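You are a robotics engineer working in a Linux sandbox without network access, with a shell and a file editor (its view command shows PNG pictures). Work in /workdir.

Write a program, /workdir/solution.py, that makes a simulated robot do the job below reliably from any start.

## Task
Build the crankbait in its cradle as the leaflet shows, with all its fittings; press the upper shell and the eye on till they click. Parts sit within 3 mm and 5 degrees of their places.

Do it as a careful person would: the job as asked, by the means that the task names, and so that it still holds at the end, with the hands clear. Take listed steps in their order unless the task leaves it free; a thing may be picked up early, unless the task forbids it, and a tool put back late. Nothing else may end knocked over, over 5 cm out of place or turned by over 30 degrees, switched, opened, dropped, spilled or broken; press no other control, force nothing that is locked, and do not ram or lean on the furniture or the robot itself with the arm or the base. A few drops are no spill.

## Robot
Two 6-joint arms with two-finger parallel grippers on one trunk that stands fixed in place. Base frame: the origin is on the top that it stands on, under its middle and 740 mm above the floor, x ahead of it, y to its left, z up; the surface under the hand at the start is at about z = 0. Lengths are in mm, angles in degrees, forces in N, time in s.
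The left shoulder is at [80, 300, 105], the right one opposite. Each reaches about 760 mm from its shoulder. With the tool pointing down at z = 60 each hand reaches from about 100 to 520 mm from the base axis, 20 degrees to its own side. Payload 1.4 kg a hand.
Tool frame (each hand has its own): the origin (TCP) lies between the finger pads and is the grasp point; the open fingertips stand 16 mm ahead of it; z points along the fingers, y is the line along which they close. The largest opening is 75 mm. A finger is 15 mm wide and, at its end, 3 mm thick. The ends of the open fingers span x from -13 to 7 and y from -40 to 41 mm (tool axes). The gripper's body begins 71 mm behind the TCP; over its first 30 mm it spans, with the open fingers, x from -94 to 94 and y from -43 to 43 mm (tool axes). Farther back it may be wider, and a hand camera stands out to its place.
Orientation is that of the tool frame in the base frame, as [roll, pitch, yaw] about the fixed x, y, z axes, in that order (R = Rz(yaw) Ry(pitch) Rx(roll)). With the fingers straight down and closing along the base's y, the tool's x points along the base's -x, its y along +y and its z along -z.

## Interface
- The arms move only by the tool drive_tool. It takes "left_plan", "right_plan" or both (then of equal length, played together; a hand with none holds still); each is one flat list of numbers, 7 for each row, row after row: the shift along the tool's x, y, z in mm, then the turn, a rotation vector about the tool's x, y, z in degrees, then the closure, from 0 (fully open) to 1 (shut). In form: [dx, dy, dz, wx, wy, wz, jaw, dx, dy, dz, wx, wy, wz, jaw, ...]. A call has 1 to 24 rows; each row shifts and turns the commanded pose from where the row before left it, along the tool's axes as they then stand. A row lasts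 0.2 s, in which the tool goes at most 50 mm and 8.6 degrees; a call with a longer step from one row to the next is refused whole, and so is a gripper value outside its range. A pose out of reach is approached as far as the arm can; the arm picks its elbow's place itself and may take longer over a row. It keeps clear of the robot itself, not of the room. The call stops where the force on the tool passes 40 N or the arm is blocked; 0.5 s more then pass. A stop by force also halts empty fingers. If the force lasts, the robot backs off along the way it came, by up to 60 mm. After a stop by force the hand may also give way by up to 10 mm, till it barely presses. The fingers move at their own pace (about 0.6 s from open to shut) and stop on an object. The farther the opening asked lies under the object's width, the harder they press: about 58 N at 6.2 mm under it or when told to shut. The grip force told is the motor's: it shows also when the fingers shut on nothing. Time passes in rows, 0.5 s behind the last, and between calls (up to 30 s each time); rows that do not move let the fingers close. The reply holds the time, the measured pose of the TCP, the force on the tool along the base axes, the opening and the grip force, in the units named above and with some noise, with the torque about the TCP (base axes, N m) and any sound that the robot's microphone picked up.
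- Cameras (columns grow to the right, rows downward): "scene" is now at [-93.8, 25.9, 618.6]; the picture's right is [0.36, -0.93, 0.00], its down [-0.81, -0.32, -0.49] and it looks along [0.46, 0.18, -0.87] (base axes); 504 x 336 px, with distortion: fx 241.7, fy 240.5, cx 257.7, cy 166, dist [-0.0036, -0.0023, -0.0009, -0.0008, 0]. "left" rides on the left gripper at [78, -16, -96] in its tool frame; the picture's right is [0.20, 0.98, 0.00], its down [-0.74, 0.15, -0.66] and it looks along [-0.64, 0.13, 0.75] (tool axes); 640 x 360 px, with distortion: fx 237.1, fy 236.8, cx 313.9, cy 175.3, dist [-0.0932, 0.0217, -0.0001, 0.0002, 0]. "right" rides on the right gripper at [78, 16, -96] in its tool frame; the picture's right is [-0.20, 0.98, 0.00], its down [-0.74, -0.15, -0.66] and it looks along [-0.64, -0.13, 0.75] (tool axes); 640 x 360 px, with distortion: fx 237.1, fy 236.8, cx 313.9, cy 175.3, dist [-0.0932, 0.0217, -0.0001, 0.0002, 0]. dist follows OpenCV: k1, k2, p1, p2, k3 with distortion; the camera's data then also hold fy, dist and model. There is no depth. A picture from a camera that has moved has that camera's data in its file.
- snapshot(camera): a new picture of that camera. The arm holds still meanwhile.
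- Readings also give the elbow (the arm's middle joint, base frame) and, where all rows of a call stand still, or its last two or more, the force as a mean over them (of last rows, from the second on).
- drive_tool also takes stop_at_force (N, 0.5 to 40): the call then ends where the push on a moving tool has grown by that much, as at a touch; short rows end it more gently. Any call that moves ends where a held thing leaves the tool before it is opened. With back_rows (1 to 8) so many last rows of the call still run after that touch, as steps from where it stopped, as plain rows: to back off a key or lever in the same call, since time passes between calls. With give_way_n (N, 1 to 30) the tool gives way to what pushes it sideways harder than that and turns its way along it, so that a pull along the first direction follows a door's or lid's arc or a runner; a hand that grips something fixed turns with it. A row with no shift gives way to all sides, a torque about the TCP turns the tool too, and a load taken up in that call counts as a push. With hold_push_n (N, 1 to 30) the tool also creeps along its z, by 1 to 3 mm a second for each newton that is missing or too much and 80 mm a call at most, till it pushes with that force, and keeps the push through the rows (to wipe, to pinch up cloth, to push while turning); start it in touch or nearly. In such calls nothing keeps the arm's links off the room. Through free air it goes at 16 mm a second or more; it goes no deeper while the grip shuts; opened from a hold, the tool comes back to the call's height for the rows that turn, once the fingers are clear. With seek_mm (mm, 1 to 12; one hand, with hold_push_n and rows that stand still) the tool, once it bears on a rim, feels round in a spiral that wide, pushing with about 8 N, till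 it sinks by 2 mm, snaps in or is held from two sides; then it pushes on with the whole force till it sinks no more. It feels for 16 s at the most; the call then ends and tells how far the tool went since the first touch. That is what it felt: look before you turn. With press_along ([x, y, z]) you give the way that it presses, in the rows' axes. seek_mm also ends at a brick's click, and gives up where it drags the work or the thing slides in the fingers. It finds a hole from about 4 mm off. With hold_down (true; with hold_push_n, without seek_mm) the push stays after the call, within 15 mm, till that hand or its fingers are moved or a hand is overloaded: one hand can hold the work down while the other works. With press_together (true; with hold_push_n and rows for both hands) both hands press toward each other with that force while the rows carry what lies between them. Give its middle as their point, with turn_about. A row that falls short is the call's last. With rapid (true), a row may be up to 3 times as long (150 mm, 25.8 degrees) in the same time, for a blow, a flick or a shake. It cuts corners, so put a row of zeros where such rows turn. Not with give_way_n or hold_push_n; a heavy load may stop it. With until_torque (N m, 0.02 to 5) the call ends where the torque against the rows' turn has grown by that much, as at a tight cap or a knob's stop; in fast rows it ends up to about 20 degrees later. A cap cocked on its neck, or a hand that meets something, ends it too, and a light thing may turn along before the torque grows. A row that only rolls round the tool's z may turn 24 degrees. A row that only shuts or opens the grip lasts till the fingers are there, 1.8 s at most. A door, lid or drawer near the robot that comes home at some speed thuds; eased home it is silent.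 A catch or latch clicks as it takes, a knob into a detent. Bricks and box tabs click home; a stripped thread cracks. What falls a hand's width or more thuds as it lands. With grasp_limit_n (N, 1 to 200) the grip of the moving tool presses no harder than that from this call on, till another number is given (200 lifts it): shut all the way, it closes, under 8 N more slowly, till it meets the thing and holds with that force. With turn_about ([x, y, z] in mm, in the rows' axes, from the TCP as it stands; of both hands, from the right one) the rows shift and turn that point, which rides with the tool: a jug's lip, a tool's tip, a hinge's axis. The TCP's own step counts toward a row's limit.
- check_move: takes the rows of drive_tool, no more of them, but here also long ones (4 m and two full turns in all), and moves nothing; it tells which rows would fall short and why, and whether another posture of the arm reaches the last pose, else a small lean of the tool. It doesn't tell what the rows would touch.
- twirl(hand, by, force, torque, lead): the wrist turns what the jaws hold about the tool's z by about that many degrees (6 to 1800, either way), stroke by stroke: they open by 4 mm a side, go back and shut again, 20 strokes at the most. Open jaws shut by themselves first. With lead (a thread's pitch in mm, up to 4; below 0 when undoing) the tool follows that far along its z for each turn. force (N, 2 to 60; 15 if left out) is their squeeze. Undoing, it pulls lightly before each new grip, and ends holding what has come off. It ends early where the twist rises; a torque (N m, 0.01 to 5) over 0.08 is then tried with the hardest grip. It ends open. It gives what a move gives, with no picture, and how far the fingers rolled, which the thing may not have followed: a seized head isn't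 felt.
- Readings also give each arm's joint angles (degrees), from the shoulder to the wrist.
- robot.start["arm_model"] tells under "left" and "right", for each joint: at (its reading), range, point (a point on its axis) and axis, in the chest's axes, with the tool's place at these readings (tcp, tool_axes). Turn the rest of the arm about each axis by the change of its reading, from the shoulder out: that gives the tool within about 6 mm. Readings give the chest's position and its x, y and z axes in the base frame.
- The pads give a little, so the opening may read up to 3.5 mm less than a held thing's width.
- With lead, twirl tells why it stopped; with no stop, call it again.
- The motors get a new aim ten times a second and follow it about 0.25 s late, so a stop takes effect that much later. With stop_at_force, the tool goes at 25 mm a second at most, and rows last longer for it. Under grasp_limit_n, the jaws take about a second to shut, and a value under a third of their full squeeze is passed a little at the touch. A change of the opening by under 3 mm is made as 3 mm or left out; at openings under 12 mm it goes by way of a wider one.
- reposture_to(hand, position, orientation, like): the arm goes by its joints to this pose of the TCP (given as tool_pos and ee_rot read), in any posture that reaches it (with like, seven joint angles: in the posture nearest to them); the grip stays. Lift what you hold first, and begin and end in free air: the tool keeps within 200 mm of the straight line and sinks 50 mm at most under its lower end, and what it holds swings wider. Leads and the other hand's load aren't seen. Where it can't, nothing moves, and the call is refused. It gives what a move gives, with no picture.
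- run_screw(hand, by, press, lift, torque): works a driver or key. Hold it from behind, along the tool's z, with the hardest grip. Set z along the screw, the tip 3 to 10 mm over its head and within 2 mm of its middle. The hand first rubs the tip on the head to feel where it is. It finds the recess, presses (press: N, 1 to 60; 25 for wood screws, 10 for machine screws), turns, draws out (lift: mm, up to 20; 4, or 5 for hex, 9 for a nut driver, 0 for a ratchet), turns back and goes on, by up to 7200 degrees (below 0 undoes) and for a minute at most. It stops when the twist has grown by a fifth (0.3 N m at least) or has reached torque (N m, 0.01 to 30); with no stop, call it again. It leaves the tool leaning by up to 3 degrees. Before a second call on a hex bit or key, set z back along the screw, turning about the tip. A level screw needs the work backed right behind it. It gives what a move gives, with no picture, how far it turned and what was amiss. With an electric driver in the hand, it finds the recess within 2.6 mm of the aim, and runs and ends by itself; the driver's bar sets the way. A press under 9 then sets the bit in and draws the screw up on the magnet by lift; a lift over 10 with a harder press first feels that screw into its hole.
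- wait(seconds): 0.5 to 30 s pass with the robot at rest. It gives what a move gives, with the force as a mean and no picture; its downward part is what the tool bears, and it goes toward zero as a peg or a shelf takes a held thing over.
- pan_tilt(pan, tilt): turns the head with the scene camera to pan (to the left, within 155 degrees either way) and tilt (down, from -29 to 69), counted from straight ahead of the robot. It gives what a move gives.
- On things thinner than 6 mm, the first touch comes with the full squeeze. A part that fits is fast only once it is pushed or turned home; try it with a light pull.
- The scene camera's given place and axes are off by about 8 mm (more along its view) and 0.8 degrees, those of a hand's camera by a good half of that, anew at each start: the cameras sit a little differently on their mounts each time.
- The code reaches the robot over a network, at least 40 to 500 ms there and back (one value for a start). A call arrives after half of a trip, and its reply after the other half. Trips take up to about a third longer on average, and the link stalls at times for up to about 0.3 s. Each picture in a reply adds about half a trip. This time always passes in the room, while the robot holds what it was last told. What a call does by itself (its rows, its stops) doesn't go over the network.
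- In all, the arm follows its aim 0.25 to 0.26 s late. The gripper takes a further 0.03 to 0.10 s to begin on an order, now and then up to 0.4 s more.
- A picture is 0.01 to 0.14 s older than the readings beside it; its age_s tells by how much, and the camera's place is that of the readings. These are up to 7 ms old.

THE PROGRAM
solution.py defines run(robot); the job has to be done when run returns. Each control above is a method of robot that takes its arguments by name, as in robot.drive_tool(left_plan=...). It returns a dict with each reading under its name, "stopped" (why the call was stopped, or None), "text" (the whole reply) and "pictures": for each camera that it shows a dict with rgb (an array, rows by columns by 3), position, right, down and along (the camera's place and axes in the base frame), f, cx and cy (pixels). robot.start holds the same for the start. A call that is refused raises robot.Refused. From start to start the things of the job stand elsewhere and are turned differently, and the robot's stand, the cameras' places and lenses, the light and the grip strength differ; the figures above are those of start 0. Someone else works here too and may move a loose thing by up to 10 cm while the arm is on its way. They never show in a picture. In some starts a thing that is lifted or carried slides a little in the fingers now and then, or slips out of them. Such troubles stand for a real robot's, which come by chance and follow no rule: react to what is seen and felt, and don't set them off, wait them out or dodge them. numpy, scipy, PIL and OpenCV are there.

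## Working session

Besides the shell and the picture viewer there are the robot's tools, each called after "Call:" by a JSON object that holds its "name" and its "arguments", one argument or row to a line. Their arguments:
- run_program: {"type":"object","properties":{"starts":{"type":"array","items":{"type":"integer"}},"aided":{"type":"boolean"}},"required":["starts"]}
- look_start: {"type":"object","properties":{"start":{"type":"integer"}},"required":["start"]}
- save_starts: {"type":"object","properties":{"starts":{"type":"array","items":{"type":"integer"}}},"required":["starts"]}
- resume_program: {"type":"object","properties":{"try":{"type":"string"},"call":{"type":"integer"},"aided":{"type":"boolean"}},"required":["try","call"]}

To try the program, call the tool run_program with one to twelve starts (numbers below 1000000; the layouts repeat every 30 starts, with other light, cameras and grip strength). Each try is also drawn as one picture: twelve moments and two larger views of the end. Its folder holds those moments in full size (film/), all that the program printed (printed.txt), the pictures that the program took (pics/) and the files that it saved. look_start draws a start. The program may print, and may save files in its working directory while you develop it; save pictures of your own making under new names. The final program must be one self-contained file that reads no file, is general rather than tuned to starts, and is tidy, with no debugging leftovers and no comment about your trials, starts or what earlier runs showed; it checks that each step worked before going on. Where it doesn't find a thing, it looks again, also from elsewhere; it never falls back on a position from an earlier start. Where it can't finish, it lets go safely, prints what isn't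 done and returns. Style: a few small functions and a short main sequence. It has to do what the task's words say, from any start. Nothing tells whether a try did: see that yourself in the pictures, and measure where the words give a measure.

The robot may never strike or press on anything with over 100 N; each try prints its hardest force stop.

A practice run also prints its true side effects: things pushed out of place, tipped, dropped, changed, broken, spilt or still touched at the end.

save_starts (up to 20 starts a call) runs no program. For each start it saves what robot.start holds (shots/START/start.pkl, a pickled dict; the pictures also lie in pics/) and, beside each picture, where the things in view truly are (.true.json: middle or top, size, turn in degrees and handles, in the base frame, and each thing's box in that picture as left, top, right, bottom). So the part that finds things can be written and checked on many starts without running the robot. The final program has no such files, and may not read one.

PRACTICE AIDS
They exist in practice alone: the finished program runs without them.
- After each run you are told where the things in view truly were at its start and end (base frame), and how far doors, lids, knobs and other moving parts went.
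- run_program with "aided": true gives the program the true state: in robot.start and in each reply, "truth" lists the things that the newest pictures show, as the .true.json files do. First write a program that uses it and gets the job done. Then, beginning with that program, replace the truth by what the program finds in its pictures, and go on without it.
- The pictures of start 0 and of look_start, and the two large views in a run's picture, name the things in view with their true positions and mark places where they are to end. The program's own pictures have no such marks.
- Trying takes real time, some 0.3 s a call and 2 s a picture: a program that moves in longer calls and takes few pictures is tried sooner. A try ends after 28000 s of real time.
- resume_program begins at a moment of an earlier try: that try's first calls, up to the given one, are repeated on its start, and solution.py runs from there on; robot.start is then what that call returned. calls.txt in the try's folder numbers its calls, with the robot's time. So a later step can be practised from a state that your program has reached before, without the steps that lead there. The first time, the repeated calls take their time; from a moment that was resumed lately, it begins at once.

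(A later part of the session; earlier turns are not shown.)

```bash
cd /workdir; cat src/f_parts.py src/g_bench.py src/h_plan.py
```

```text
# ---------------------------------------------------------------- the parts and the ways to hold them

PAD = np.array([(7, -30), (7, 16), (-4.5, 16), (-47, -30)])


class Grip:
    """A tool pose in a part's frame, and the part's width between the pads."""

    def __init__(self, T, width, cost=0.):
        self.T, self.width, self.cost = T, width, cost


def pinch(x, y, z, low, yaw, lean):
    """The tool pose with the pads on a point and the fingertips no lower than low."""
    corners = moved(hand(0, 0, 0, 0, lean), np.insert(PAD, 1, 0, axis=1))
    lowest = corners[:, 2].argmin()
    height = corners[:, 2] - corners[lowest, 2]
    near = np.interp(z - low, height[lowest::-1], corners[lowest::-1, 0])
    far = np.interp(z - low, height[lowest:], corners[lowest:, 0])
    return at(x, y, low, yaw) @ hand(-min((near + far) / 2, near + 8), 0, -corners[lowest, 2], 0, lean)


def pinches(width, yaws, *holds):
    """Grips at every lean for each hold (x, y, z, low, cost)."""
    return [Grip(pinch(*hold, yaw, lean), width, cost) for *hold, cost in holds for yaw in yaws
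            for lean in range(-30, 41, 10)]


def shell_grips(z, *depths):
    return [grip for x in (-15, -30, 0, -45, 18)
            for grip in pinches(2 * half_width(x) + 1, (0, 180), *[(x, 0, z, low, cost + abs(x + 15) / 10)
                                                                   for low, cost in depths])]


def slug_grips(width):
    return [Grip(hand(0, 0, z, 0, lean) @ at(-1.25, 0, -13.5), width, cost)
            for z, leans, cost in [(15, range(-65, 66, 5), 0), (17.5, range(-65, 66, 5), 1), (14, (-110, -90, 90, 110), 4)]
            for lean in leans]


class Thing:
    """Something on the table. Its pose T, once known, may ride on an arm, a mark or another thing."""

    def __init__(self, name, shape):
        self.name, self.whole, self.host, self.anchor, self.offset, self.seen = name, shape, None, None, None, False
        self.slug, self.shell = shape in (WEIGHT, RATTLE), shape in (LOWER, UPPER)
        self.round, self.small = self.slug or shape is EYE, np.ptp(shape.corners[:, 0]) < 100

    @property
    def shape(self):
        if isinstance(self.anchor, Arm):
            return self.whole
        return self.whole.sunk if self.host and self.anchor is self.host else self.whole.loose

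    @property
    def known(self):
        return self.offset is not None

    @property
    def middle(self):
        return moved(self.T, self.shape.middle)

    @property
    def T(self):
        return self.offset if self.anchor is None else self.anchor.T @ self.offset

    def forget(self):
        self.anchor = self.offset = None

    def put(self, T, anchor=None):
        self.anchor, self.offset = anchor, T if anchor is None else inv(anchor.T) @ T


class Part(Thing):
    """A thing that goes to a seat on its host; it starts to engage at a depth over that seat."""

    def __init__(self, name, shape, host, seat, depth, grips, on_board=None):
        super().__init__(name, shape)
        self.host, self.seat, self.depth, self.grips, self.on_board = host, seat, depth, grips, on_board
        self.foot, self.placed, self.flat = shape.corners[:, 2].min(), False, False
        self.rise = 3 if self.slug else 2 if shape is EYE else 0
        self.shiny = shape.colour in (GREY, BRASS)
        self.corner = {HANGER: ((8, 3), (1, 1), (-10, 6)), FIN: ((0, 6.5), (-1, 1), (-6, -10))}.get(shape)
        self.spots = [(0, 0), (-45, 0), (50, 0)] if shape is UPPER else [(0, 0)] if shape is EYE else []

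    @property
    def goal(self):
        return self.host.T @ self.seat

    def twins(self, T):
        """The poses that look the same as this one."""
        turns = [turn(z=yaw) for yaw in range(0, 360, 15)] if self.round else [at()]
        flips = [at(), at(z=20) @ turn(x=180)] if self.slug else [at()]
        return np.array([T @ flip @ spin for flip in flips for spin in turns])


def leaflet(cradle):
    """The parts in the order in which they go in."""
    lower = Part('lower shell', LOWER, cradle, at(z=24), 8, shell_grips(-3, (-8.5, 0), (-5, 3)))
    upper = Part('upper shell', UPPER, lower, at(), 10, shell_grips(6, (1.8, 0), (4.5, 3)))
    slugs = [Part(f'{name} {k % 2 + 1}', shape, lower, at(x, y, -10.5), 10.5, slug_grips(2 * radius - 1.2))
             for k, ((x, y, radius), (name, shape)) in
             enumerate(zip(POCKETS, 2 * [('weight', WEIGHT)] + 2 * [('rattle', RATTLE)]))]
    by_ring = pinches(12.2, (90, -90), (0, -18.5, 1.5, -2.5, 0), (0, -20, 1.5, -2.5, 1), (0, -18.5, 1.5, -.6, 2),
                      (0, -18.5, 1.5, .3, 4))
    hangers = [Part(f'hanger {k + 1}', HANGER, lower, at(x, y, -3), 3, by_ring, at(-66 + 50 * k, -52, 22.3))
               for k, (x, y) in enumerate(RECESSES)]
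    by_blade = pinches(44, (0, 180), (52, 0, 1.5, -2.5, 0), (52, 0, 1.5, -.6, 2), (52, 0, 1.5, .3, 4))
    return [lower, *slugs, *hangers,
            Part('lip', LIP, lower, SLIT @ at(1.2), 11, pinches(2.8, (0, 180), (14, 0, 7, 2, 0), (29, 0, 4, -4, 1)), at(-75, 6, 26)),
            Part('fin', FIN, lower, at(65, 0, -3), 3, by_blade, at(21, -60, 22)),
            upper,
            Part('eye', EYE, upper, at(*SOCKET, 10), 4, pinches(12, [0], (0, 0, 5.5, 2.8, 0)), at(45, 10, 18))]


# ---------------------------------------------------------------- what is known of the table

CORNER, CELLS = np.array([-150, -750]), np.array([900, 1600])


def cells(points):
    k = np.clip((points[..., :2] - CORNER + .5).astype(int), 0, CELLS - 1)
    return k[..., 0], k[..., 1]


def heap(heights, solid):
    """Raises a height map to the top of a convex solid."""
    faces = np.unique(ConvexHull(solid).equations.round(5), axis=0)
    (x0, y0, _), (x1, y1, _) = np.floor(solid.min(0)), np.ceil(solid.max(0))
    grid = np.mgrid[x0:x1 + 1, y0:y1 + 1].reshape(2, -1).T
    meet = (.5 - grid @ faces[:, :2].T - faces[:, 3]) / (faces[:, 2] + 1e-7)
    top, bottom = meet[:, faces[:, 2] >= 0].min(1), meet[:, faces[:, 2] < 0].max(1)
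    k = cells(grid[top > bottom])
    heights[k] = np.maximum(heights[k], top[top > bottom] - .5)


class Bench:
    """The arms, and the things on the table as far as they are known."""

    def __init__(self, robot):
        self.robot, self.errors = robot, Errors()
        self.arms = [Arm(robot, side, self.errors) for side in ('left', 'right')]
        self.cradle, self.board = Thing('cradle', CRADLE), Thing('board', BOARD)
        self.parts = leaflet(self.cradle)
        self.things = [self.cradle, self.board, *self.parts]
        self.clutter = self.boards = self.table = None
        self.pictures, self.explained = [], False

    def known(self):
        return [thing for thing in self.things if thing.known]

    def solid(self, things=None, but=None):
        """A height map of these things, or of all that are known to lie on the table."""
        heights = np.full(CELLS, -1, np.float32)
        for thing in self.things if things is None else things:
            if thing.known and thing is not but and thing.anchor not in self.arms:
                for solid in thing.shape.solids + thing.shape.supports:
                    heap(heights, moved(thing.T, solid))
        return heights

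    def ground(self, but=None):
        """Two height maps: what a hand must not touch, and what it had better keep off."""
        heights = self.solid(but=but)
        return np.maximum([grown(heights, 1), grown(heights, 5) + 3], self.clutter)

    def floor(self, part):
        """A height map of what a part may lie on."""
        heights = self.solid([self.cradle, self.board, self.parts[0]], part)
        return np.maximum(heights, 12 * self.boards.repeat(2, 0).repeat(2, 1))

    def mark(self, thing, T):
        """Makes a level thing a landmark."""
        thing.anchor, thing.offset = Mark(self.errors, T, thing), at(z=T[2, 3])

    def stage(self, picture, arm):
        """Tells a picture where its camera truly stood, and what may hide things in it."""
        picture.camera = arm.T @ arm.mount
        picture.screens = [(shape(a.opening), a.T, margin) for a in self.arms if not a.parked or a is arm
                           for shape, margin in [(fingers, 1), (palm, 3)]]
        picture.screens += [(thing.shape, thing.T, -1 if thing.shape in (LOWER, UPPER) else .5) for thing in self.known()]

    def sight(self, arm, picture, thing):
        """Learns from how a landmark shows; false if it does not show."""
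        self.errors.cov[thing.anchor.slots, thing.anchor.slots] += (.05, .05, .02) if thing in self.parts else .005
        if norm(thing.T[:3, 3] - picture.eye) > 520 or len(picture.edges(thing.shape, thing.T)[0]) < 70:
            return False
        loose = spread(10, 10, 10, 4, 4, 4)
        found = locate(picture, thing.shape, [thing.T], loose, 6)
        if found.score < .6:
            found = locate(picture, thing.shape, [thing.T @ turn(z=yaw) for yaw in range(-8, 9, 2)], loose, 36)
        if found.score < .55 or found.count < 60:
            return False
        shown = inv(found.T) @ picture.camera
        return self.errors.learn(lambda: unstep(shown @ inv(arm.T @ arm.mount) @ thing.T),
                                 np.r_[arm.slots, thing.anchor.slots],
                                 3 * found.cov + spread(.1, .1, .1, .1, .1, .05))

    def look(self, arm):
        """Takes a picture with a hand's camera and sets the arm's errors by the landmarks in it."""
        picture = arm.snapshot()
        for thing in self.things:
            if isinstance(thing.anchor, Mark) and thing.anchor.thing is thing:
                self.stage(picture, arm)
                thing.seen = self.sight(arm, picture, thing)
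        self.stage(picture, arm)
        return picture


# ---------------------------------------------------------------- planning

GAP, HOVER = 6, 36
PARKED = np.array([-20, -45, 115, 80, 90, 0])


def hand_cloud():
    """Points on the hand with its fingers shut, and the way that each goes as they open."""
    finger = [(x, y, z) for z in (16, 13, 10, 6, 2, -3, -9, -16, -23, -30, -38)
              for x in np.linspace(7, np.interp(z, [-46, -30, -9, 16], [-70, -47, -27, -4.5]), 5)
              for y in np.linspace(0, GAP + np.interp(z, [-46, -30, -9, 16], [30, 16.2, 7.7, 2.8]), 3)]
    body = [*itertools.product(np.linspace(-90, 7, 9), np.linspace(-52, 52, 9), [-46]),
            *itertools.product((62, 78, 94), (-32, 0, 32), (-80, -112)),
            *np.vstack([level(circle(-44, 0, 42, 8), z) for z in (-100, -150, -200, -250)])]
    return (np.vstack([finger, np.multiply(finger, (1, -1, 1)), body]),
            np.repeat([(0, .5, 0), (0, -.5, 0), (0, 0, 0)], [len(finger), len(finger), len(body)], axis=0))


HAND, SPREAD = hand_cloud()


def sunk(maps, tools, clouds):
    """How deep the points that ride on each tool pose lie under each height map."""
    points = clouds @ tools[:, :3, :3].swapaxes(1, 2) + tools[:, None, :3, 3]
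    k = cells(points)
    return [(heights[k] - points[..., 2]).max(1) for heights in maps]


def effort(arm, tools, widths, ground, hover=HOVER):
    """How awkward each tool pose is; infinite where it cannot be had."""
    shape, widths = tools.shape[:-2], np.broadcast_to(widths, tools.shape[:-2]).ravel()
    tools = tools.reshape(-1, 4, 4)
    cost = np.full(len(tools), np.inf)
    likely = np.nonzero((arm.links.solve(tools, rounds=0)[1] > -8) & (tools[:, 2, 2] < -.5))[0]
    for k in np.array_split(likely, len(likely) // 1000 + 1):
        q, room = arm.solve(tools[k], 2)
        room = np.minimum(room - 2.5, arm.solve(at(z=hover) @ tools[k], 2)[1]) if hover else room - 2.5
        hard, soft = sunk(ground, tools[k], HAND + widths[k, None, None] * SPREAD)
        steep = np.maximum(-tools[k, 2, :3] @ unit(np.array([-78, 0, 112])), .2)
        cost[k] = np.where((room > 0) & (hard < .1), np.minimum(1 / steep ** 2 - 1, 7) + 4 * (1 + tools[k, 2, 2])
                           + np.maximum(8 - room, 0) / 3 + np.maximum(soft, 0) / 4, np.inf)
        cost[k] += sum(np.maximum(0, 6 - norm(q - snag, axis=1) / 5) for snag in arm.snags)
    return cost.reshape(shape)


def free_stops(part, ground):
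    """Poses for a part on the bare mat (spot, yaw), and how tight a place each is."""
    room = cv2.distanceTransform((ground[1] < 3).astype(np.uint8), cv2.DIST_L2, 5)
    spots = np.mgrid[130:460:30, -330:460:30].reshape(2, -1).T
    spots = spots[np.argsort(norm(spots - (200, 0), axis=1))]
    stops = np.array([at(*spot, -part.foot) for spot in spots])[:, None] @ [turn(z=yaw) for yaw in range(0, 360, 15)]
    corners = np.vstack(part.shape.solids)
    body = np.vstack([corners, (corners + corners.mean(0)) / 2])
    room = room[cells(body @ stops[..., :3, :3].swapaxes(-1, -2) + stops[..., None, :3, 3])].min(-1)
    good = np.nonzero(room.max(1) > 12)[0][:36]
    return stops[good], np.where(room > 8, np.maximum(30 - room, 0) / 4, np.inf)[good]


def route(bench, part, aside=False):
    """A part's next move, to its seat or to a stop on the mat: arm, grip, pose to take, pose to leave, is it the seat."""
    ground, holder = bench.ground(part), part.anchor if part.anchor in bench.arms else None
    grips = part.grips + ([Grip(inv(part.offset), holder.opening)] if holder else [])
    G, widths, extra = (np.array([getattr(grip, key) for grip in grips]) for key in ('T', 'width', 'cost'))

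    def table(poses, wanted):
        cost = np.full(poses.shape[:-2] + wanted.shape, np.inf)
        for a, (arm, k) in enumerate(zip(bench.arms, wanted)):
            cost[..., a, k] = effort(arm, poses[..., None, :, :] @ G[k], widths[k], ground) + extra[k] / 2
        return cost

    every = np.ones((2, len(grips)), bool)
    starts, ends = part.twins(part.T), part.twins(at(z=part.rise) @ part.goal)
    take, give = table(starts, every & (not holder)), table(ends, every)
    if holder:
        take[0, bench.arms.index(holder), -1] = 0
    total = take.min(0) + give + 1000 * aside
    seats, bother = len(ends), 20 if part.shape is LIP else 7 if part.slug else 12
    if total.min() > bother + 2:
        stops, tight = free_stops(part, ground)
        onward = (table(stops, np.isfinite(give.min(0))) + give.min(0)).min((2, 3))
        onward = onward.min(1, keepdims=True) if part.round else onward
        onward = np.minimum(onward, 40 + norm(stops[..., :3, 3] - part.goal[:3, 3], axis=-1) / 20) + tight
        for tilt in (0, -8, 8, -16, 16, 90) if part.slug and (holder or abs(part.T[2, 2]) < .8) else (0,):
            if (tilt / 10) ** 2 + bother > total.min():
                break
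            leave = at(z=part.foot - moved(turn(y=tilt), part.shape.corners)[:, 2].min()) @ stops @ turn(y=tilt)
            cost = take.min(0) + table(at(z=2) @ leave, np.isfinite(take.min(0))) + onward[..., None, None]
            total = np.concatenate([total, cost.reshape(-1, *every.shape) + bother + (tilt / 10) ** 2])
            ends = np.concatenate([ends, leave.reshape(-1, 4, 4)])
    if not np.isfinite(total.min()):
        raise Trouble(f'no hand can move the {part.name}')
    end, a, g = np.unravel_index(total.argmin(), total.shape)
    return bench.arms[a], grips[g], starts[take[:, a, g].argmin()], ends[end], end < seats


def swing(bench, arm, goal):
    """Takes an arm to joint angles, over what stands on the table."""
    cloud = HAND + arm.opening * SPREAD
    if arm.load:
        cloud = np.vstack([cloud, *(moved(arm.load.offset, solid) for solid in arm.load.shape.solids)])
    start, ground = arm.aim + arm.trim, bench.ground()[1:]
    s = np.linspace(0, 1, 41)[:, None]
    bump, options = np.minimum(1, 6 * np.minimum(s, 1 - s)), []
    for lift in (0, 3, 6, 10, 15, 22, 30, 40):
        path = start + (goal - start) * (np.clip(1.25 * s - .125, 0, 1) if lift else s) - bump * [0, lift, 0, 0, 0, 0]
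        path[:, 1] = np.maximum(path[:, 1], min(-50, start[1], goal[1]))
        poses = arm.pose(path)
        away = np.minimum(*(norm(poses[:, :2, 3] - end[:2, 3], axis=1) for end in poses[[0, -1]]))
        depth = sunk(ground, poses, cloud)[0] + np.minimum(8 + away / 2, 30)
        cramp = np.maximum(-arm.links.room(path, poses), 0).sum()
        options.append((np.maximum(depth, 0).sum() + 100 * cramp + lift, lift, path, poses))
    _, _, path, poses = min(options, key=lambda option: option[:2])
    hops = np.array([unstep(inv(a) @ b) for a, b in zip(poses, poses[1:])])
    rows = np.r_[0, np.cumsum(np.maximum(norm(hops[:, :3], axis=1) / 38, norm(hops[:, 3:], axis=1) / 7.5) + 1e-6)]
    marks = np.linspace(0, rows[-1], int(rows[-1]) + 2)[1:]
    if not arm.play(np.array([np.interp(marks, rows, angles) for angles in path.T]).T):
        raise Trouble(f'the {arm.side} arm was stopped on its way')


def park(bench, arm):
    if not arm.parked:
        swing(bench, arm, PARKED)
        arm.parked = True


def travel(bench, arm, T):
    """Takes a hand to a pose in free air, with the other one out of the way."""
    park(bench, bench.arms[arm is bench.arms[0]])
    swing(bench, arm, arm.solve(T)[0])


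def view(bench, point, distance, arms=None, shun=None):
    """Looks at a point from about a distance, if told so from another side than that of an earlier eye."""
    ground, options = [bench.ground()[1] + margin for margin in (10, 50)], []
    turned = np.array([hand(0, 0, 0, yaw, lean) for yaw in range(0, 360, 15) for lean in range(-30, 56, 5)])
    for arm, farther, aside in itertools.product(arms or bench.arms, (1, .85, 1.25), (0, -.55, .55)):
        cameras, tools = turned @ arm.mount, turned.copy()
        rays = cameras[:, :3, :3] @ unit(np.array([aside, -.35, 1]))
        tools[:, :3, 3] = point - farther * distance * rays - cameras[:, :3, 3]
        cost = effort(arm, tools, 75, ground, 0) + 3 * arm.parked + 8 * abs(farther - 1) + 3 * abs(aside)
        cost += abs(arm.links.solve(tools, rounds=0)[0] - arm.q).max(1) / 100 + 6 * (1 + rays[:, 2])
        if shun is not None:
            cost += 12 * np.maximum(0, 1 - norm(rays - unit(point - shun), axis=1) / .6)
        options.append((cost.min(), arm, tools[cost.argmin()]))
    cost, arm, T = min(options, key=lambda option: option[0])
    if not np.isfinite(cost):
        raise Trouble('no hand camera can look there')
    travel(bench, arm, T)
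    return bench.look(arm)
```

```bash
cd /workdir; cat src/i_find.py; cat lv.py
```

```text
# ---------------------------------------------------------------- finding the things

GRID = np.stack(np.mgrid[-150:750:2, -750:850:2], -1)
WORK = ((GRID > (110, -560)) & (GRID < (570, 620))).all(-1)


def from_above(picture):
    """The hues that a picture shows at the boards' height, over the grid; NaN where it shows none."""
    if picture.above is None:
        hue, points = picture.hue.copy(), np.dstack([GRID, np.full(WORK.shape, 12)])
        for shape, T, _ in picture.screens[:2]:
            for solid in shape.solids:
                cv2.fillConvexPoly(hue, cv2.convexHull(picture.pixels(moved(T, solid)).astype(np.int32)), (np.nan,) * 2)
        hue[[0, -1]] = hue[:, [0, -1]] = np.nan
        picture.above = sample(hue, picture.pixels(points))
        picture.above[norm(points - picture.eye, axis=2) > 560] = np.nan
    return picture.above


def depth_in(mask):
    return 2 * np.minimum(cv2.distanceTransform(mask.astype(np.uint8), cv2.DIST_L2, 5), 1000)


def chart(bench):
    """Maps the clutter, once as it must be kept off and once with room to spare.

    All that is neither mat nor known rises steeply, the leaflet leans back from
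    its long foot, and a wall may stand where the mat ends.
    """
    hues = np.array([from_above(picture) for picture in bench.pictures]).reshape(-1, *GRID.shape)
    mat, wood = within(hues, MAT).any(0), within(hues, WOOD).any(0)
    bench.explained = bench.explained | (grown(bench.solid()[::2, ::2], 6) > 0)
    odd = ~(mat | wood | bench.explained)
    heights = np.minimum(3 * depth_in(odd), np.where(np.isnan(hues[..., 0]).all(0), 70, 130))
    foot = (cv2.blur(np.float32(odd), (61, 3)) > .8) & (GRID[..., 0] > 410)
    leaflet = cv2.dilate(np.uint8(np.maximum.accumulate(foot)), np.ones((5, 81)))
    bench.boards = grown(depth_in(wood & ~mat), 1) > 3
    rails = 18 * (bench.boards & (bench.solid([bench.board])[::2, ::2] < 0))
    heights = np.max([heights, rails, np.minimum(5.5 * np.cumsum(leaflet, 0), 380)], 0)
    wall = 10 * (GRID[0, mat.sum(0) > 60, 1].min(initial=-450) - GRID[..., 1])
    clutter = [np.maximum(.8 * heights - 20, wall + 400), np.maximum(heights, wall + 1050)]
    bench.clutter = np.float32(clutter).repeat(2, 1).repeat(2, 2)


def sharp(picture):
    return np.isfinite(from_above(picture)[..., 0]) & (norm(GRID - picture.eye[:2], axis=2) < 270)


def survey(bench, zone, pictures=()):
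    """Looks from above at every spot of a zone that the pictures lack, and gives the new ones as they come."""
    unseen = zone & ~np.any([sharp(picture) for picture in pictures], axis=0)
    for arm in sorted(bench.arms, key=lambda arm: arm.parked):
        while (gaps := depth_in(unseen) * (GRID[..., 1] * arm.links.points[0, 1] > -5000)).max() > 14:
            point = GRID[np.unravel_index(gaps.argmax(), gaps.shape)]
            unseen &= norm(GRID - point, axis=2) > 40
            with contextlib.suppress(Trouble):
                picture = view(bench, np.r_[point, 0], 300, [arm])
                unseen &= ~sharp(picture)
                yield picture


def stencils(shape, yaw):
    """Two filters that average over a shape's outline from above, and over a band around it."""
    solids = [moved(turn(z=yaw), solid - shape.middle)[:, 1::-1] / 2 for solid in shape.solids + shape.supports]
    half = int(abs(np.vstack(solids)).max()) + 9
    inside = np.zeros((2 * half + 1,) * 2, np.float32)
    for solid in solids:
        cv2.fillConvexPoly(inside, cv2.convexHull((solid + half + .5).astype(np.int32)), 1)
    around = grown(inside, 8) - grown(inside, 4)
    return inside / inside.sum(), around / around.sum()


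def clues(bench, thing, pictures):
    """Where the pictures show a patch of a thing's colour and size on bare ground: points and yaws, best first."""
    others = [other for other in bench.parts if other is not thing and not (other.placed and other.shell)]
    allowed = WORK & (grown(bench.solid(others)[::2, ::2], 2) < 0)
    cradle = (bench.solid([bench.cradle], thing)[::2, ::2] > 0) & (thing.shape.colour is not GREY)
    like, bare, total = np.zeros((3, *WORK.shape), np.float32)
    for picture in pictures:
        hue = from_above(picture)
        weight = np.isfinite(hue[..., 0]) / (((GRID - picture.eye[:2]) ** 2).sum(2) / 200 ** 2 + 1) ** 2
        patch = within(hue, thing.shape.colour)
        like += weight * patch
        bare += weight * ((within(hue, MAT) | within(hue, WOOD) | cradle) & ~patch)
        total += weight
    like, bare = like / (total + .01), (bare + .005) / (total + .01)
    yaws = [0] if thing.round else range(0, 180, 15)
    answers = np.array([cv2.filter2D(like, -1, inside) * cv2.filter2D(bare, -1, around) ** (4 if thing.small else 2)
                        for yaw in yaws for inside, around in [stencils(thing.shape, yaw)]])
    best = cv2.GaussianBlur(answers.max(0), (0, 0), 1)
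    peaks = np.argwhere((best > .03) & (best == cv2.dilate(best, np.ones((9 if thing.small else 41,) * 2))) & allowed)
    return [(np.r_[GRID[i, j], 12], yaws[answers[:, i, j].argmax()]) for i, j in sorted(peaks, key=lambda k: -best[tuple(k)])]


def stances(thing, yaw):
    """The ways in which a thing may lie at about a yaw, in one list for each side that it may rest on."""
    if thing.round:
        return [[at()], [turn(z=yaw) @ turn(y=90) for yaw in range(0, 180, 30)]]
    sides = [[(0, 0), (14, 0), (-14, 0), (0, 7), (0, -7)]] if thing.shell else [[(0, 0)], [(90, 0)]][:1 + (thing.shape is LIP)]
    return [[turn(z=yaw + quarter + off) @ turn(*tilt) for quarter in range(0, 360, 90 if thing.shape is BOARD else 180)
             for off in (-6, 0, 6) for tilt in tilts] for tilts in sides]


def lying(thing, stance, floor, eye, point):
    """A thing's pose when it lies in a stance on the floor, behind a point as seen from an eye."""
    T = stance @ at(*-thing.shape.middle)
    rise = -moved(T, thing.shape.corners)[:, 2].min()
    for z in np.arange(26., -1, -2):
        middle = eye + (point - eye) * (z + rise - eye[2]) / (point[2] - eye[2])
        if floor[cells(middle)] > z - 1.5:
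            break
    return at(*middle) @ T


def match(bench, thing, pictures, point, yaw):
    """The fits of a thing about a point, in the two pictures that show it best, unless another part is known there."""
    floor = bench.floor(thing) if isinstance(thing, Part) else np.zeros(CELLS)
    outline = moved(at(*point, yaw), 1.2 * (thing.shape.corners - thing.shape.middle))
    pictures = sorted(pictures, key=lambda picture: -picture.shows(outline).mean() ** 3 / norm(point - picture.eye))
    sigmas, reach = ((8, 8, 6, 3, 3, 12), 14) if thing.small else ((15, 15, 10, 8, 8, 8), 16)
    fits = [locate(picture, thing.shape, [lying(thing, stance, floor, picture.eye, point) for stance in side], sigmas, reach)
            for picture in pictures[:2] for side in stances(thing, yaw)]
    others = [other.middle for other in bench.parts if other.known and other.small and other is not thing]
    return [found for found in fits if found.score > SURE
            and not (thing.small and any(norm(moved(found.T, thing.shape.middle) - other) < 9 for other in others))]


def spot(bench, thing, pictures, tries=2):
    """The fits of a thing anywhere in the pictures."""
    return [found for clue in clues(bench, thing, pictures)[:tries] for found in match(bench, thing, pictures, *clue)]


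def sightings(bench, part, picture):
    """The poses that a picture allows for a part: near the one it had or, if it is loose, elsewhere."""
    fits = [locate(picture, part.shape, [part.T], (5, 5, 5, 6, 6, 8), 16)]
    if part.anchor is not part.host and best(fits).score < .9:
        fits += match(bench, part, [picture], part.middle, yaw_of(part.T))
        if best(fits).score < .62:
            fits += spot(bench, part, [picture])
    return [found for found in fits if found.score > max(SURE, best(fits).score - .25)]


def confirm(picture, part, first):
    """How well a picture from another side bears out a fit."""
    cov = 2 * first.cov + spread(.7, .7, .7, .5, .5, .5)
    found = locate(picture, part.shape, [first.T], cov, 20 if part.small else 12)
    change = unstep(inv(first.T) @ found.T)
    found.score = np.sqrt(found.score * first.score) - change @ np.linalg.solve(cov, change) / 500
    return found


def examine(bench, part):
    """Fixes a part's pose from two sides; false if it is not in sight there."""
    eye, fits = None, []
    for count in range(4):
        picture = view(bench, part.middle, 150 if part.small else 210, shun=eye)
        found = best(confirm(picture, part, first) for first in fits)
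        if found.score > (.65 if part.slug else .5):
            part.put(found.T, part.anchor)
            return True
        eye, aim, fits = picture.eye, part.middle, sightings(bench, part, picture)
        if fits:
            part.put(best(fits).T, part.anchor)
            fits = fits if norm(part.middle - aim) < 50 else []
        elif count:
            break
    return False


def candidates(bench, part):
    """Poses in which to look for a part: the one it had, then those that a new survey shows."""
    if part.anchor is part.host:
        yield part.T
        part.put(part.goal, bench.table)
    if part.known:
        yield part.T
    part.forget()
    pictures = list(survey(bench, WORK))
    fits = [best(match(bench, part, pictures, *clue)) for clue in clues(bench, part, pictures)[:6]]
    yield from [found.T for found in sorted(fits, key=lambda found: -found.score)[:3] if found.score]


def find(bench, part):
    """Makes sure where a part lies, and how."""
    for T in candidates(bench, part):
        part.put(T, part.anchor or bench.table)
        if examine(bench, part):
            return chart(bench)
    for other in bench.parts:
        if other.whole is part.whole and not other.placed:
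            other.forget()
    raise Trouble(f'the {part.name} is not to be found')


def level_off(bench, part):
    """If a part seems to rest flat on something, takes that to be exactly so."""
    part.put(part.T, bench.table)
    T, middle, floor = part.T, part.middle, bench.floor(part)
    axis = T[:3, abs(T[2, :3]).argmax()]
    askew = np.degrees(np.cross(axis * np.sign(axis[2]), UP))
    T = at(*middle) @ turn(*askew) @ at(*-middle) @ T
    foot = moved(T, part.shape.corners)[:, 2].min()
    under = np.r_[0, np.maximum(floor[cells(middle + level(circle(0, 0, 12, 12), 0))] - .3, 0).round()]
    rest = under[abs(under - foot).argmin()]
    part.flat = norm(askew) < (9 if part.round else 3) and abs(rest - foot) < (6 if part.slug else 3.5) and not part.shell
    if part.flat:
        part.put(at(z=rest - foot) @ T, part.anchor)


def landmark(bench, thing, pictures):
    """Looks for the cradle or the board in the pictures, and marks it if a closer look bears it out."""
    for clue in clues(bench, thing, pictures)[:2]:
        found = best(match(bench, thing, pictures, *clue))
        if found.score > .6:
            picture = view(bench, moved(found.T, thing.shape.middle), 250)
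            found = best(spot(bench, thing, [picture]))
            if found.score > .75 and (thing is bench.cradle or locate(picture, RINGS, [found.T], [1] * 6, 1).score > .6):
                bench.mark(thing, at(*found.T[:2, 3], 0, yaw_of(found.T)))
                bench.stage(picture, picture.arm)
                return bench.sight(picture.arm, picture, thing)
    return False


def find_cradle(bench):
    bench.cradle.forget()
    middle = WORK & (abs(GRID[..., 1]) < 200) & (abs(GRID[..., 0] - 330) < 80)
    for picture in itertools.chain(survey(bench, middle), survey(bench, WORK)):
        if landmark(bench, bench.cradle, [picture]):
            return
    raise Trouble('the cradle is not to be found')


def take_stock(bench):
    """Learns the arms' errors at the cradle, then where everything lies."""
    chart(bench)
    find_cradle(bench)
    bench.table, pictures = bench.cradle.anchor, bench.pictures
    for arm in sorted(bench.arms, key=lambda arm: arm.parked):
        for distance in (300, 220, 170):
            pictures.append(view(bench, bench.cradle.middle, distance, [arm], pictures[-1].eye if pictures else None))
            chart(bench)
    for picture in survey(bench, WORK, pictures):
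        pictures.append(picture)
        chart(bench)
    if landmark(bench, bench.board, pictures):
        for part in bench.parts:
            if part.on_board is not None:
                part.anchor, part.offset, part.flat = bench.board.anchor, part.on_board, True
    for picture in pictures:
        picture.camera, picture.above = picture.arm.pose(picture.q) @ picture.arm.mount, None
    for part in sorted(bench.parts, key=lambda part: part.small):
        if not part.known and (found := best(spot(bench, part, pictures, 3 if part.small else 1))).score:
            part.put(found.T, bench.table)
    chart(bench)
"""lv.py run [first_call last_call] : list looks; with v: montage of crops about the fingertips; f: full frames"""
from dev import *
SH={'cradle':CRADLE,'board':BOARD,'lower':LOWER,'upper':UPPER,'weight':WEIGHT,'rattle':RATTLE,'hanger':HANGER,'lip':LIP,'fin':FIN,'eye':EYE}
exec(open('x_truth.py').read()); WSUNK,RSUNK=WEIGHT.sunk,RATTLE.sunk
def load(run): return pickle.load(open(sorted(glob.glob(f'runs/{run}*/log.pkl'),key=len)[0],'rb'))
def pic_of(e):
    p=Picture(dict(rgb=e['rgb'] if e['rgb'].ndim==3 else cv2.imdecode(e['rgb'],1),f=e['cal'][0][0],fy=e['cal'][0][1],cx=e['cal'][1][0],cy=e['cal'][1][1],dist=e['cal'][2],right=[1,0,0],down=[0,1,0],along=[0,0,1],position=[0,0,0]),e['camera'])
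    p.screens=[(fingers(e['opening']),e['tool'],1),(palm(e['opening']),e['tool'],3)]+[(SH[k.split()[0]],T,-1 if 'shell' in k else .5) for k,T in e['T'].items()]
    return p
def truth_of(e,name,near):
    n=NAMES.get(name) or NAMES.get(name[:-2]); L=[t for t in e['truth'] if t['name']==n]
    return min(L,key=lambda t:norm(t['centre']-near)) if L else None
if __name__=='__main__':
    L=load(sys.argv[1]); a,b=int(sys.argv[2]),int(sys.argv[3]); mode=sys.argv[4] if len(sys.argv)>4 else ''; ims=[]
    for e in L:
        if not a<=e['n']<=b: continue
        if e['kind']!='look':
            if 'c' in mode and e['kind']!='snapshot':
                r=e['r']; side='left' if 'left_plan' in e['kw'] else 'right'; print('     #%d'%e['n'],e['kind'],side,len(e['kw'].get(side+'_plan',[]))//7,'t',r['clock'],r[side+'_tool_pos'],'F',r[side+'_contact_force'],'open',r[side+'_opening'],r[side+'_grasp_force'],r['stopped'] or '')
            continue
        fits=[f for f in e['fits'] if f[0] and {'WSUNK':'WEIGHT','RSUNK':'RATTLE'}.get(f[0][0],f[0][0]).lower()==e['tag'].split(' ')[0]]; txt=''
        if fits:
            f=fits[-1]; t=truth_of(e,e['tag'],f[1][:3,3]); txt='fit %s y%.1f t%.1f s%.2f n%d'%(f[1][:3,3].round(1),yaw_of(f[1]),tilt_of(f[1]),f[2],f[3])
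            if t: txt+=' true %s y%d t%d'%([int(x) for x in t['centre']],t['yaw'],t['tilt'])
        if 'q' not in mode: print('#%d'%e['n'],e['tag'],e['where'],e['side'][0],'tip',moved(e['tool'],[1,0,16]).round(1),'o%.1f F%.1f'%(e['opening'],e['push']),''.join(s[0] for s in e['seen']),txt)
        if 'v' in mode or 'f' in mode:
            p=pic_of(e); last={}
            for f in e['fits']:
                if f[0] and f[2]>.2: last[f[0][0]]=f[1]
            items=[(globals()[k],T) for k,T in last.items()] if 'n' not in mode else []
            if 'f' in mode: im=draw(p,items,1)
            else:
                c=p.pixels(fits[-1][1][:3,3]) if fits and 'p' in mode else p.pixels(moved(e['tool'],[0,0,22])); im=draw(p,items,1 if 'w' in mode else 2,(c,*((400,280) if 'w' in mode else (200,140))),.8)
            cv2.putText(im,'%d %s'%(e['n'],e['where'].split('<')[0]),(3,14),0,.5,(0,255,255),1); ims.append(im)
    if ims:
        if os.path.exists('v/a.png'): os.remove('v/a.png')
        mont(ims,'v/a.png',2 if 'f' in mode else 4 if len(ims)>6 else 3)
```

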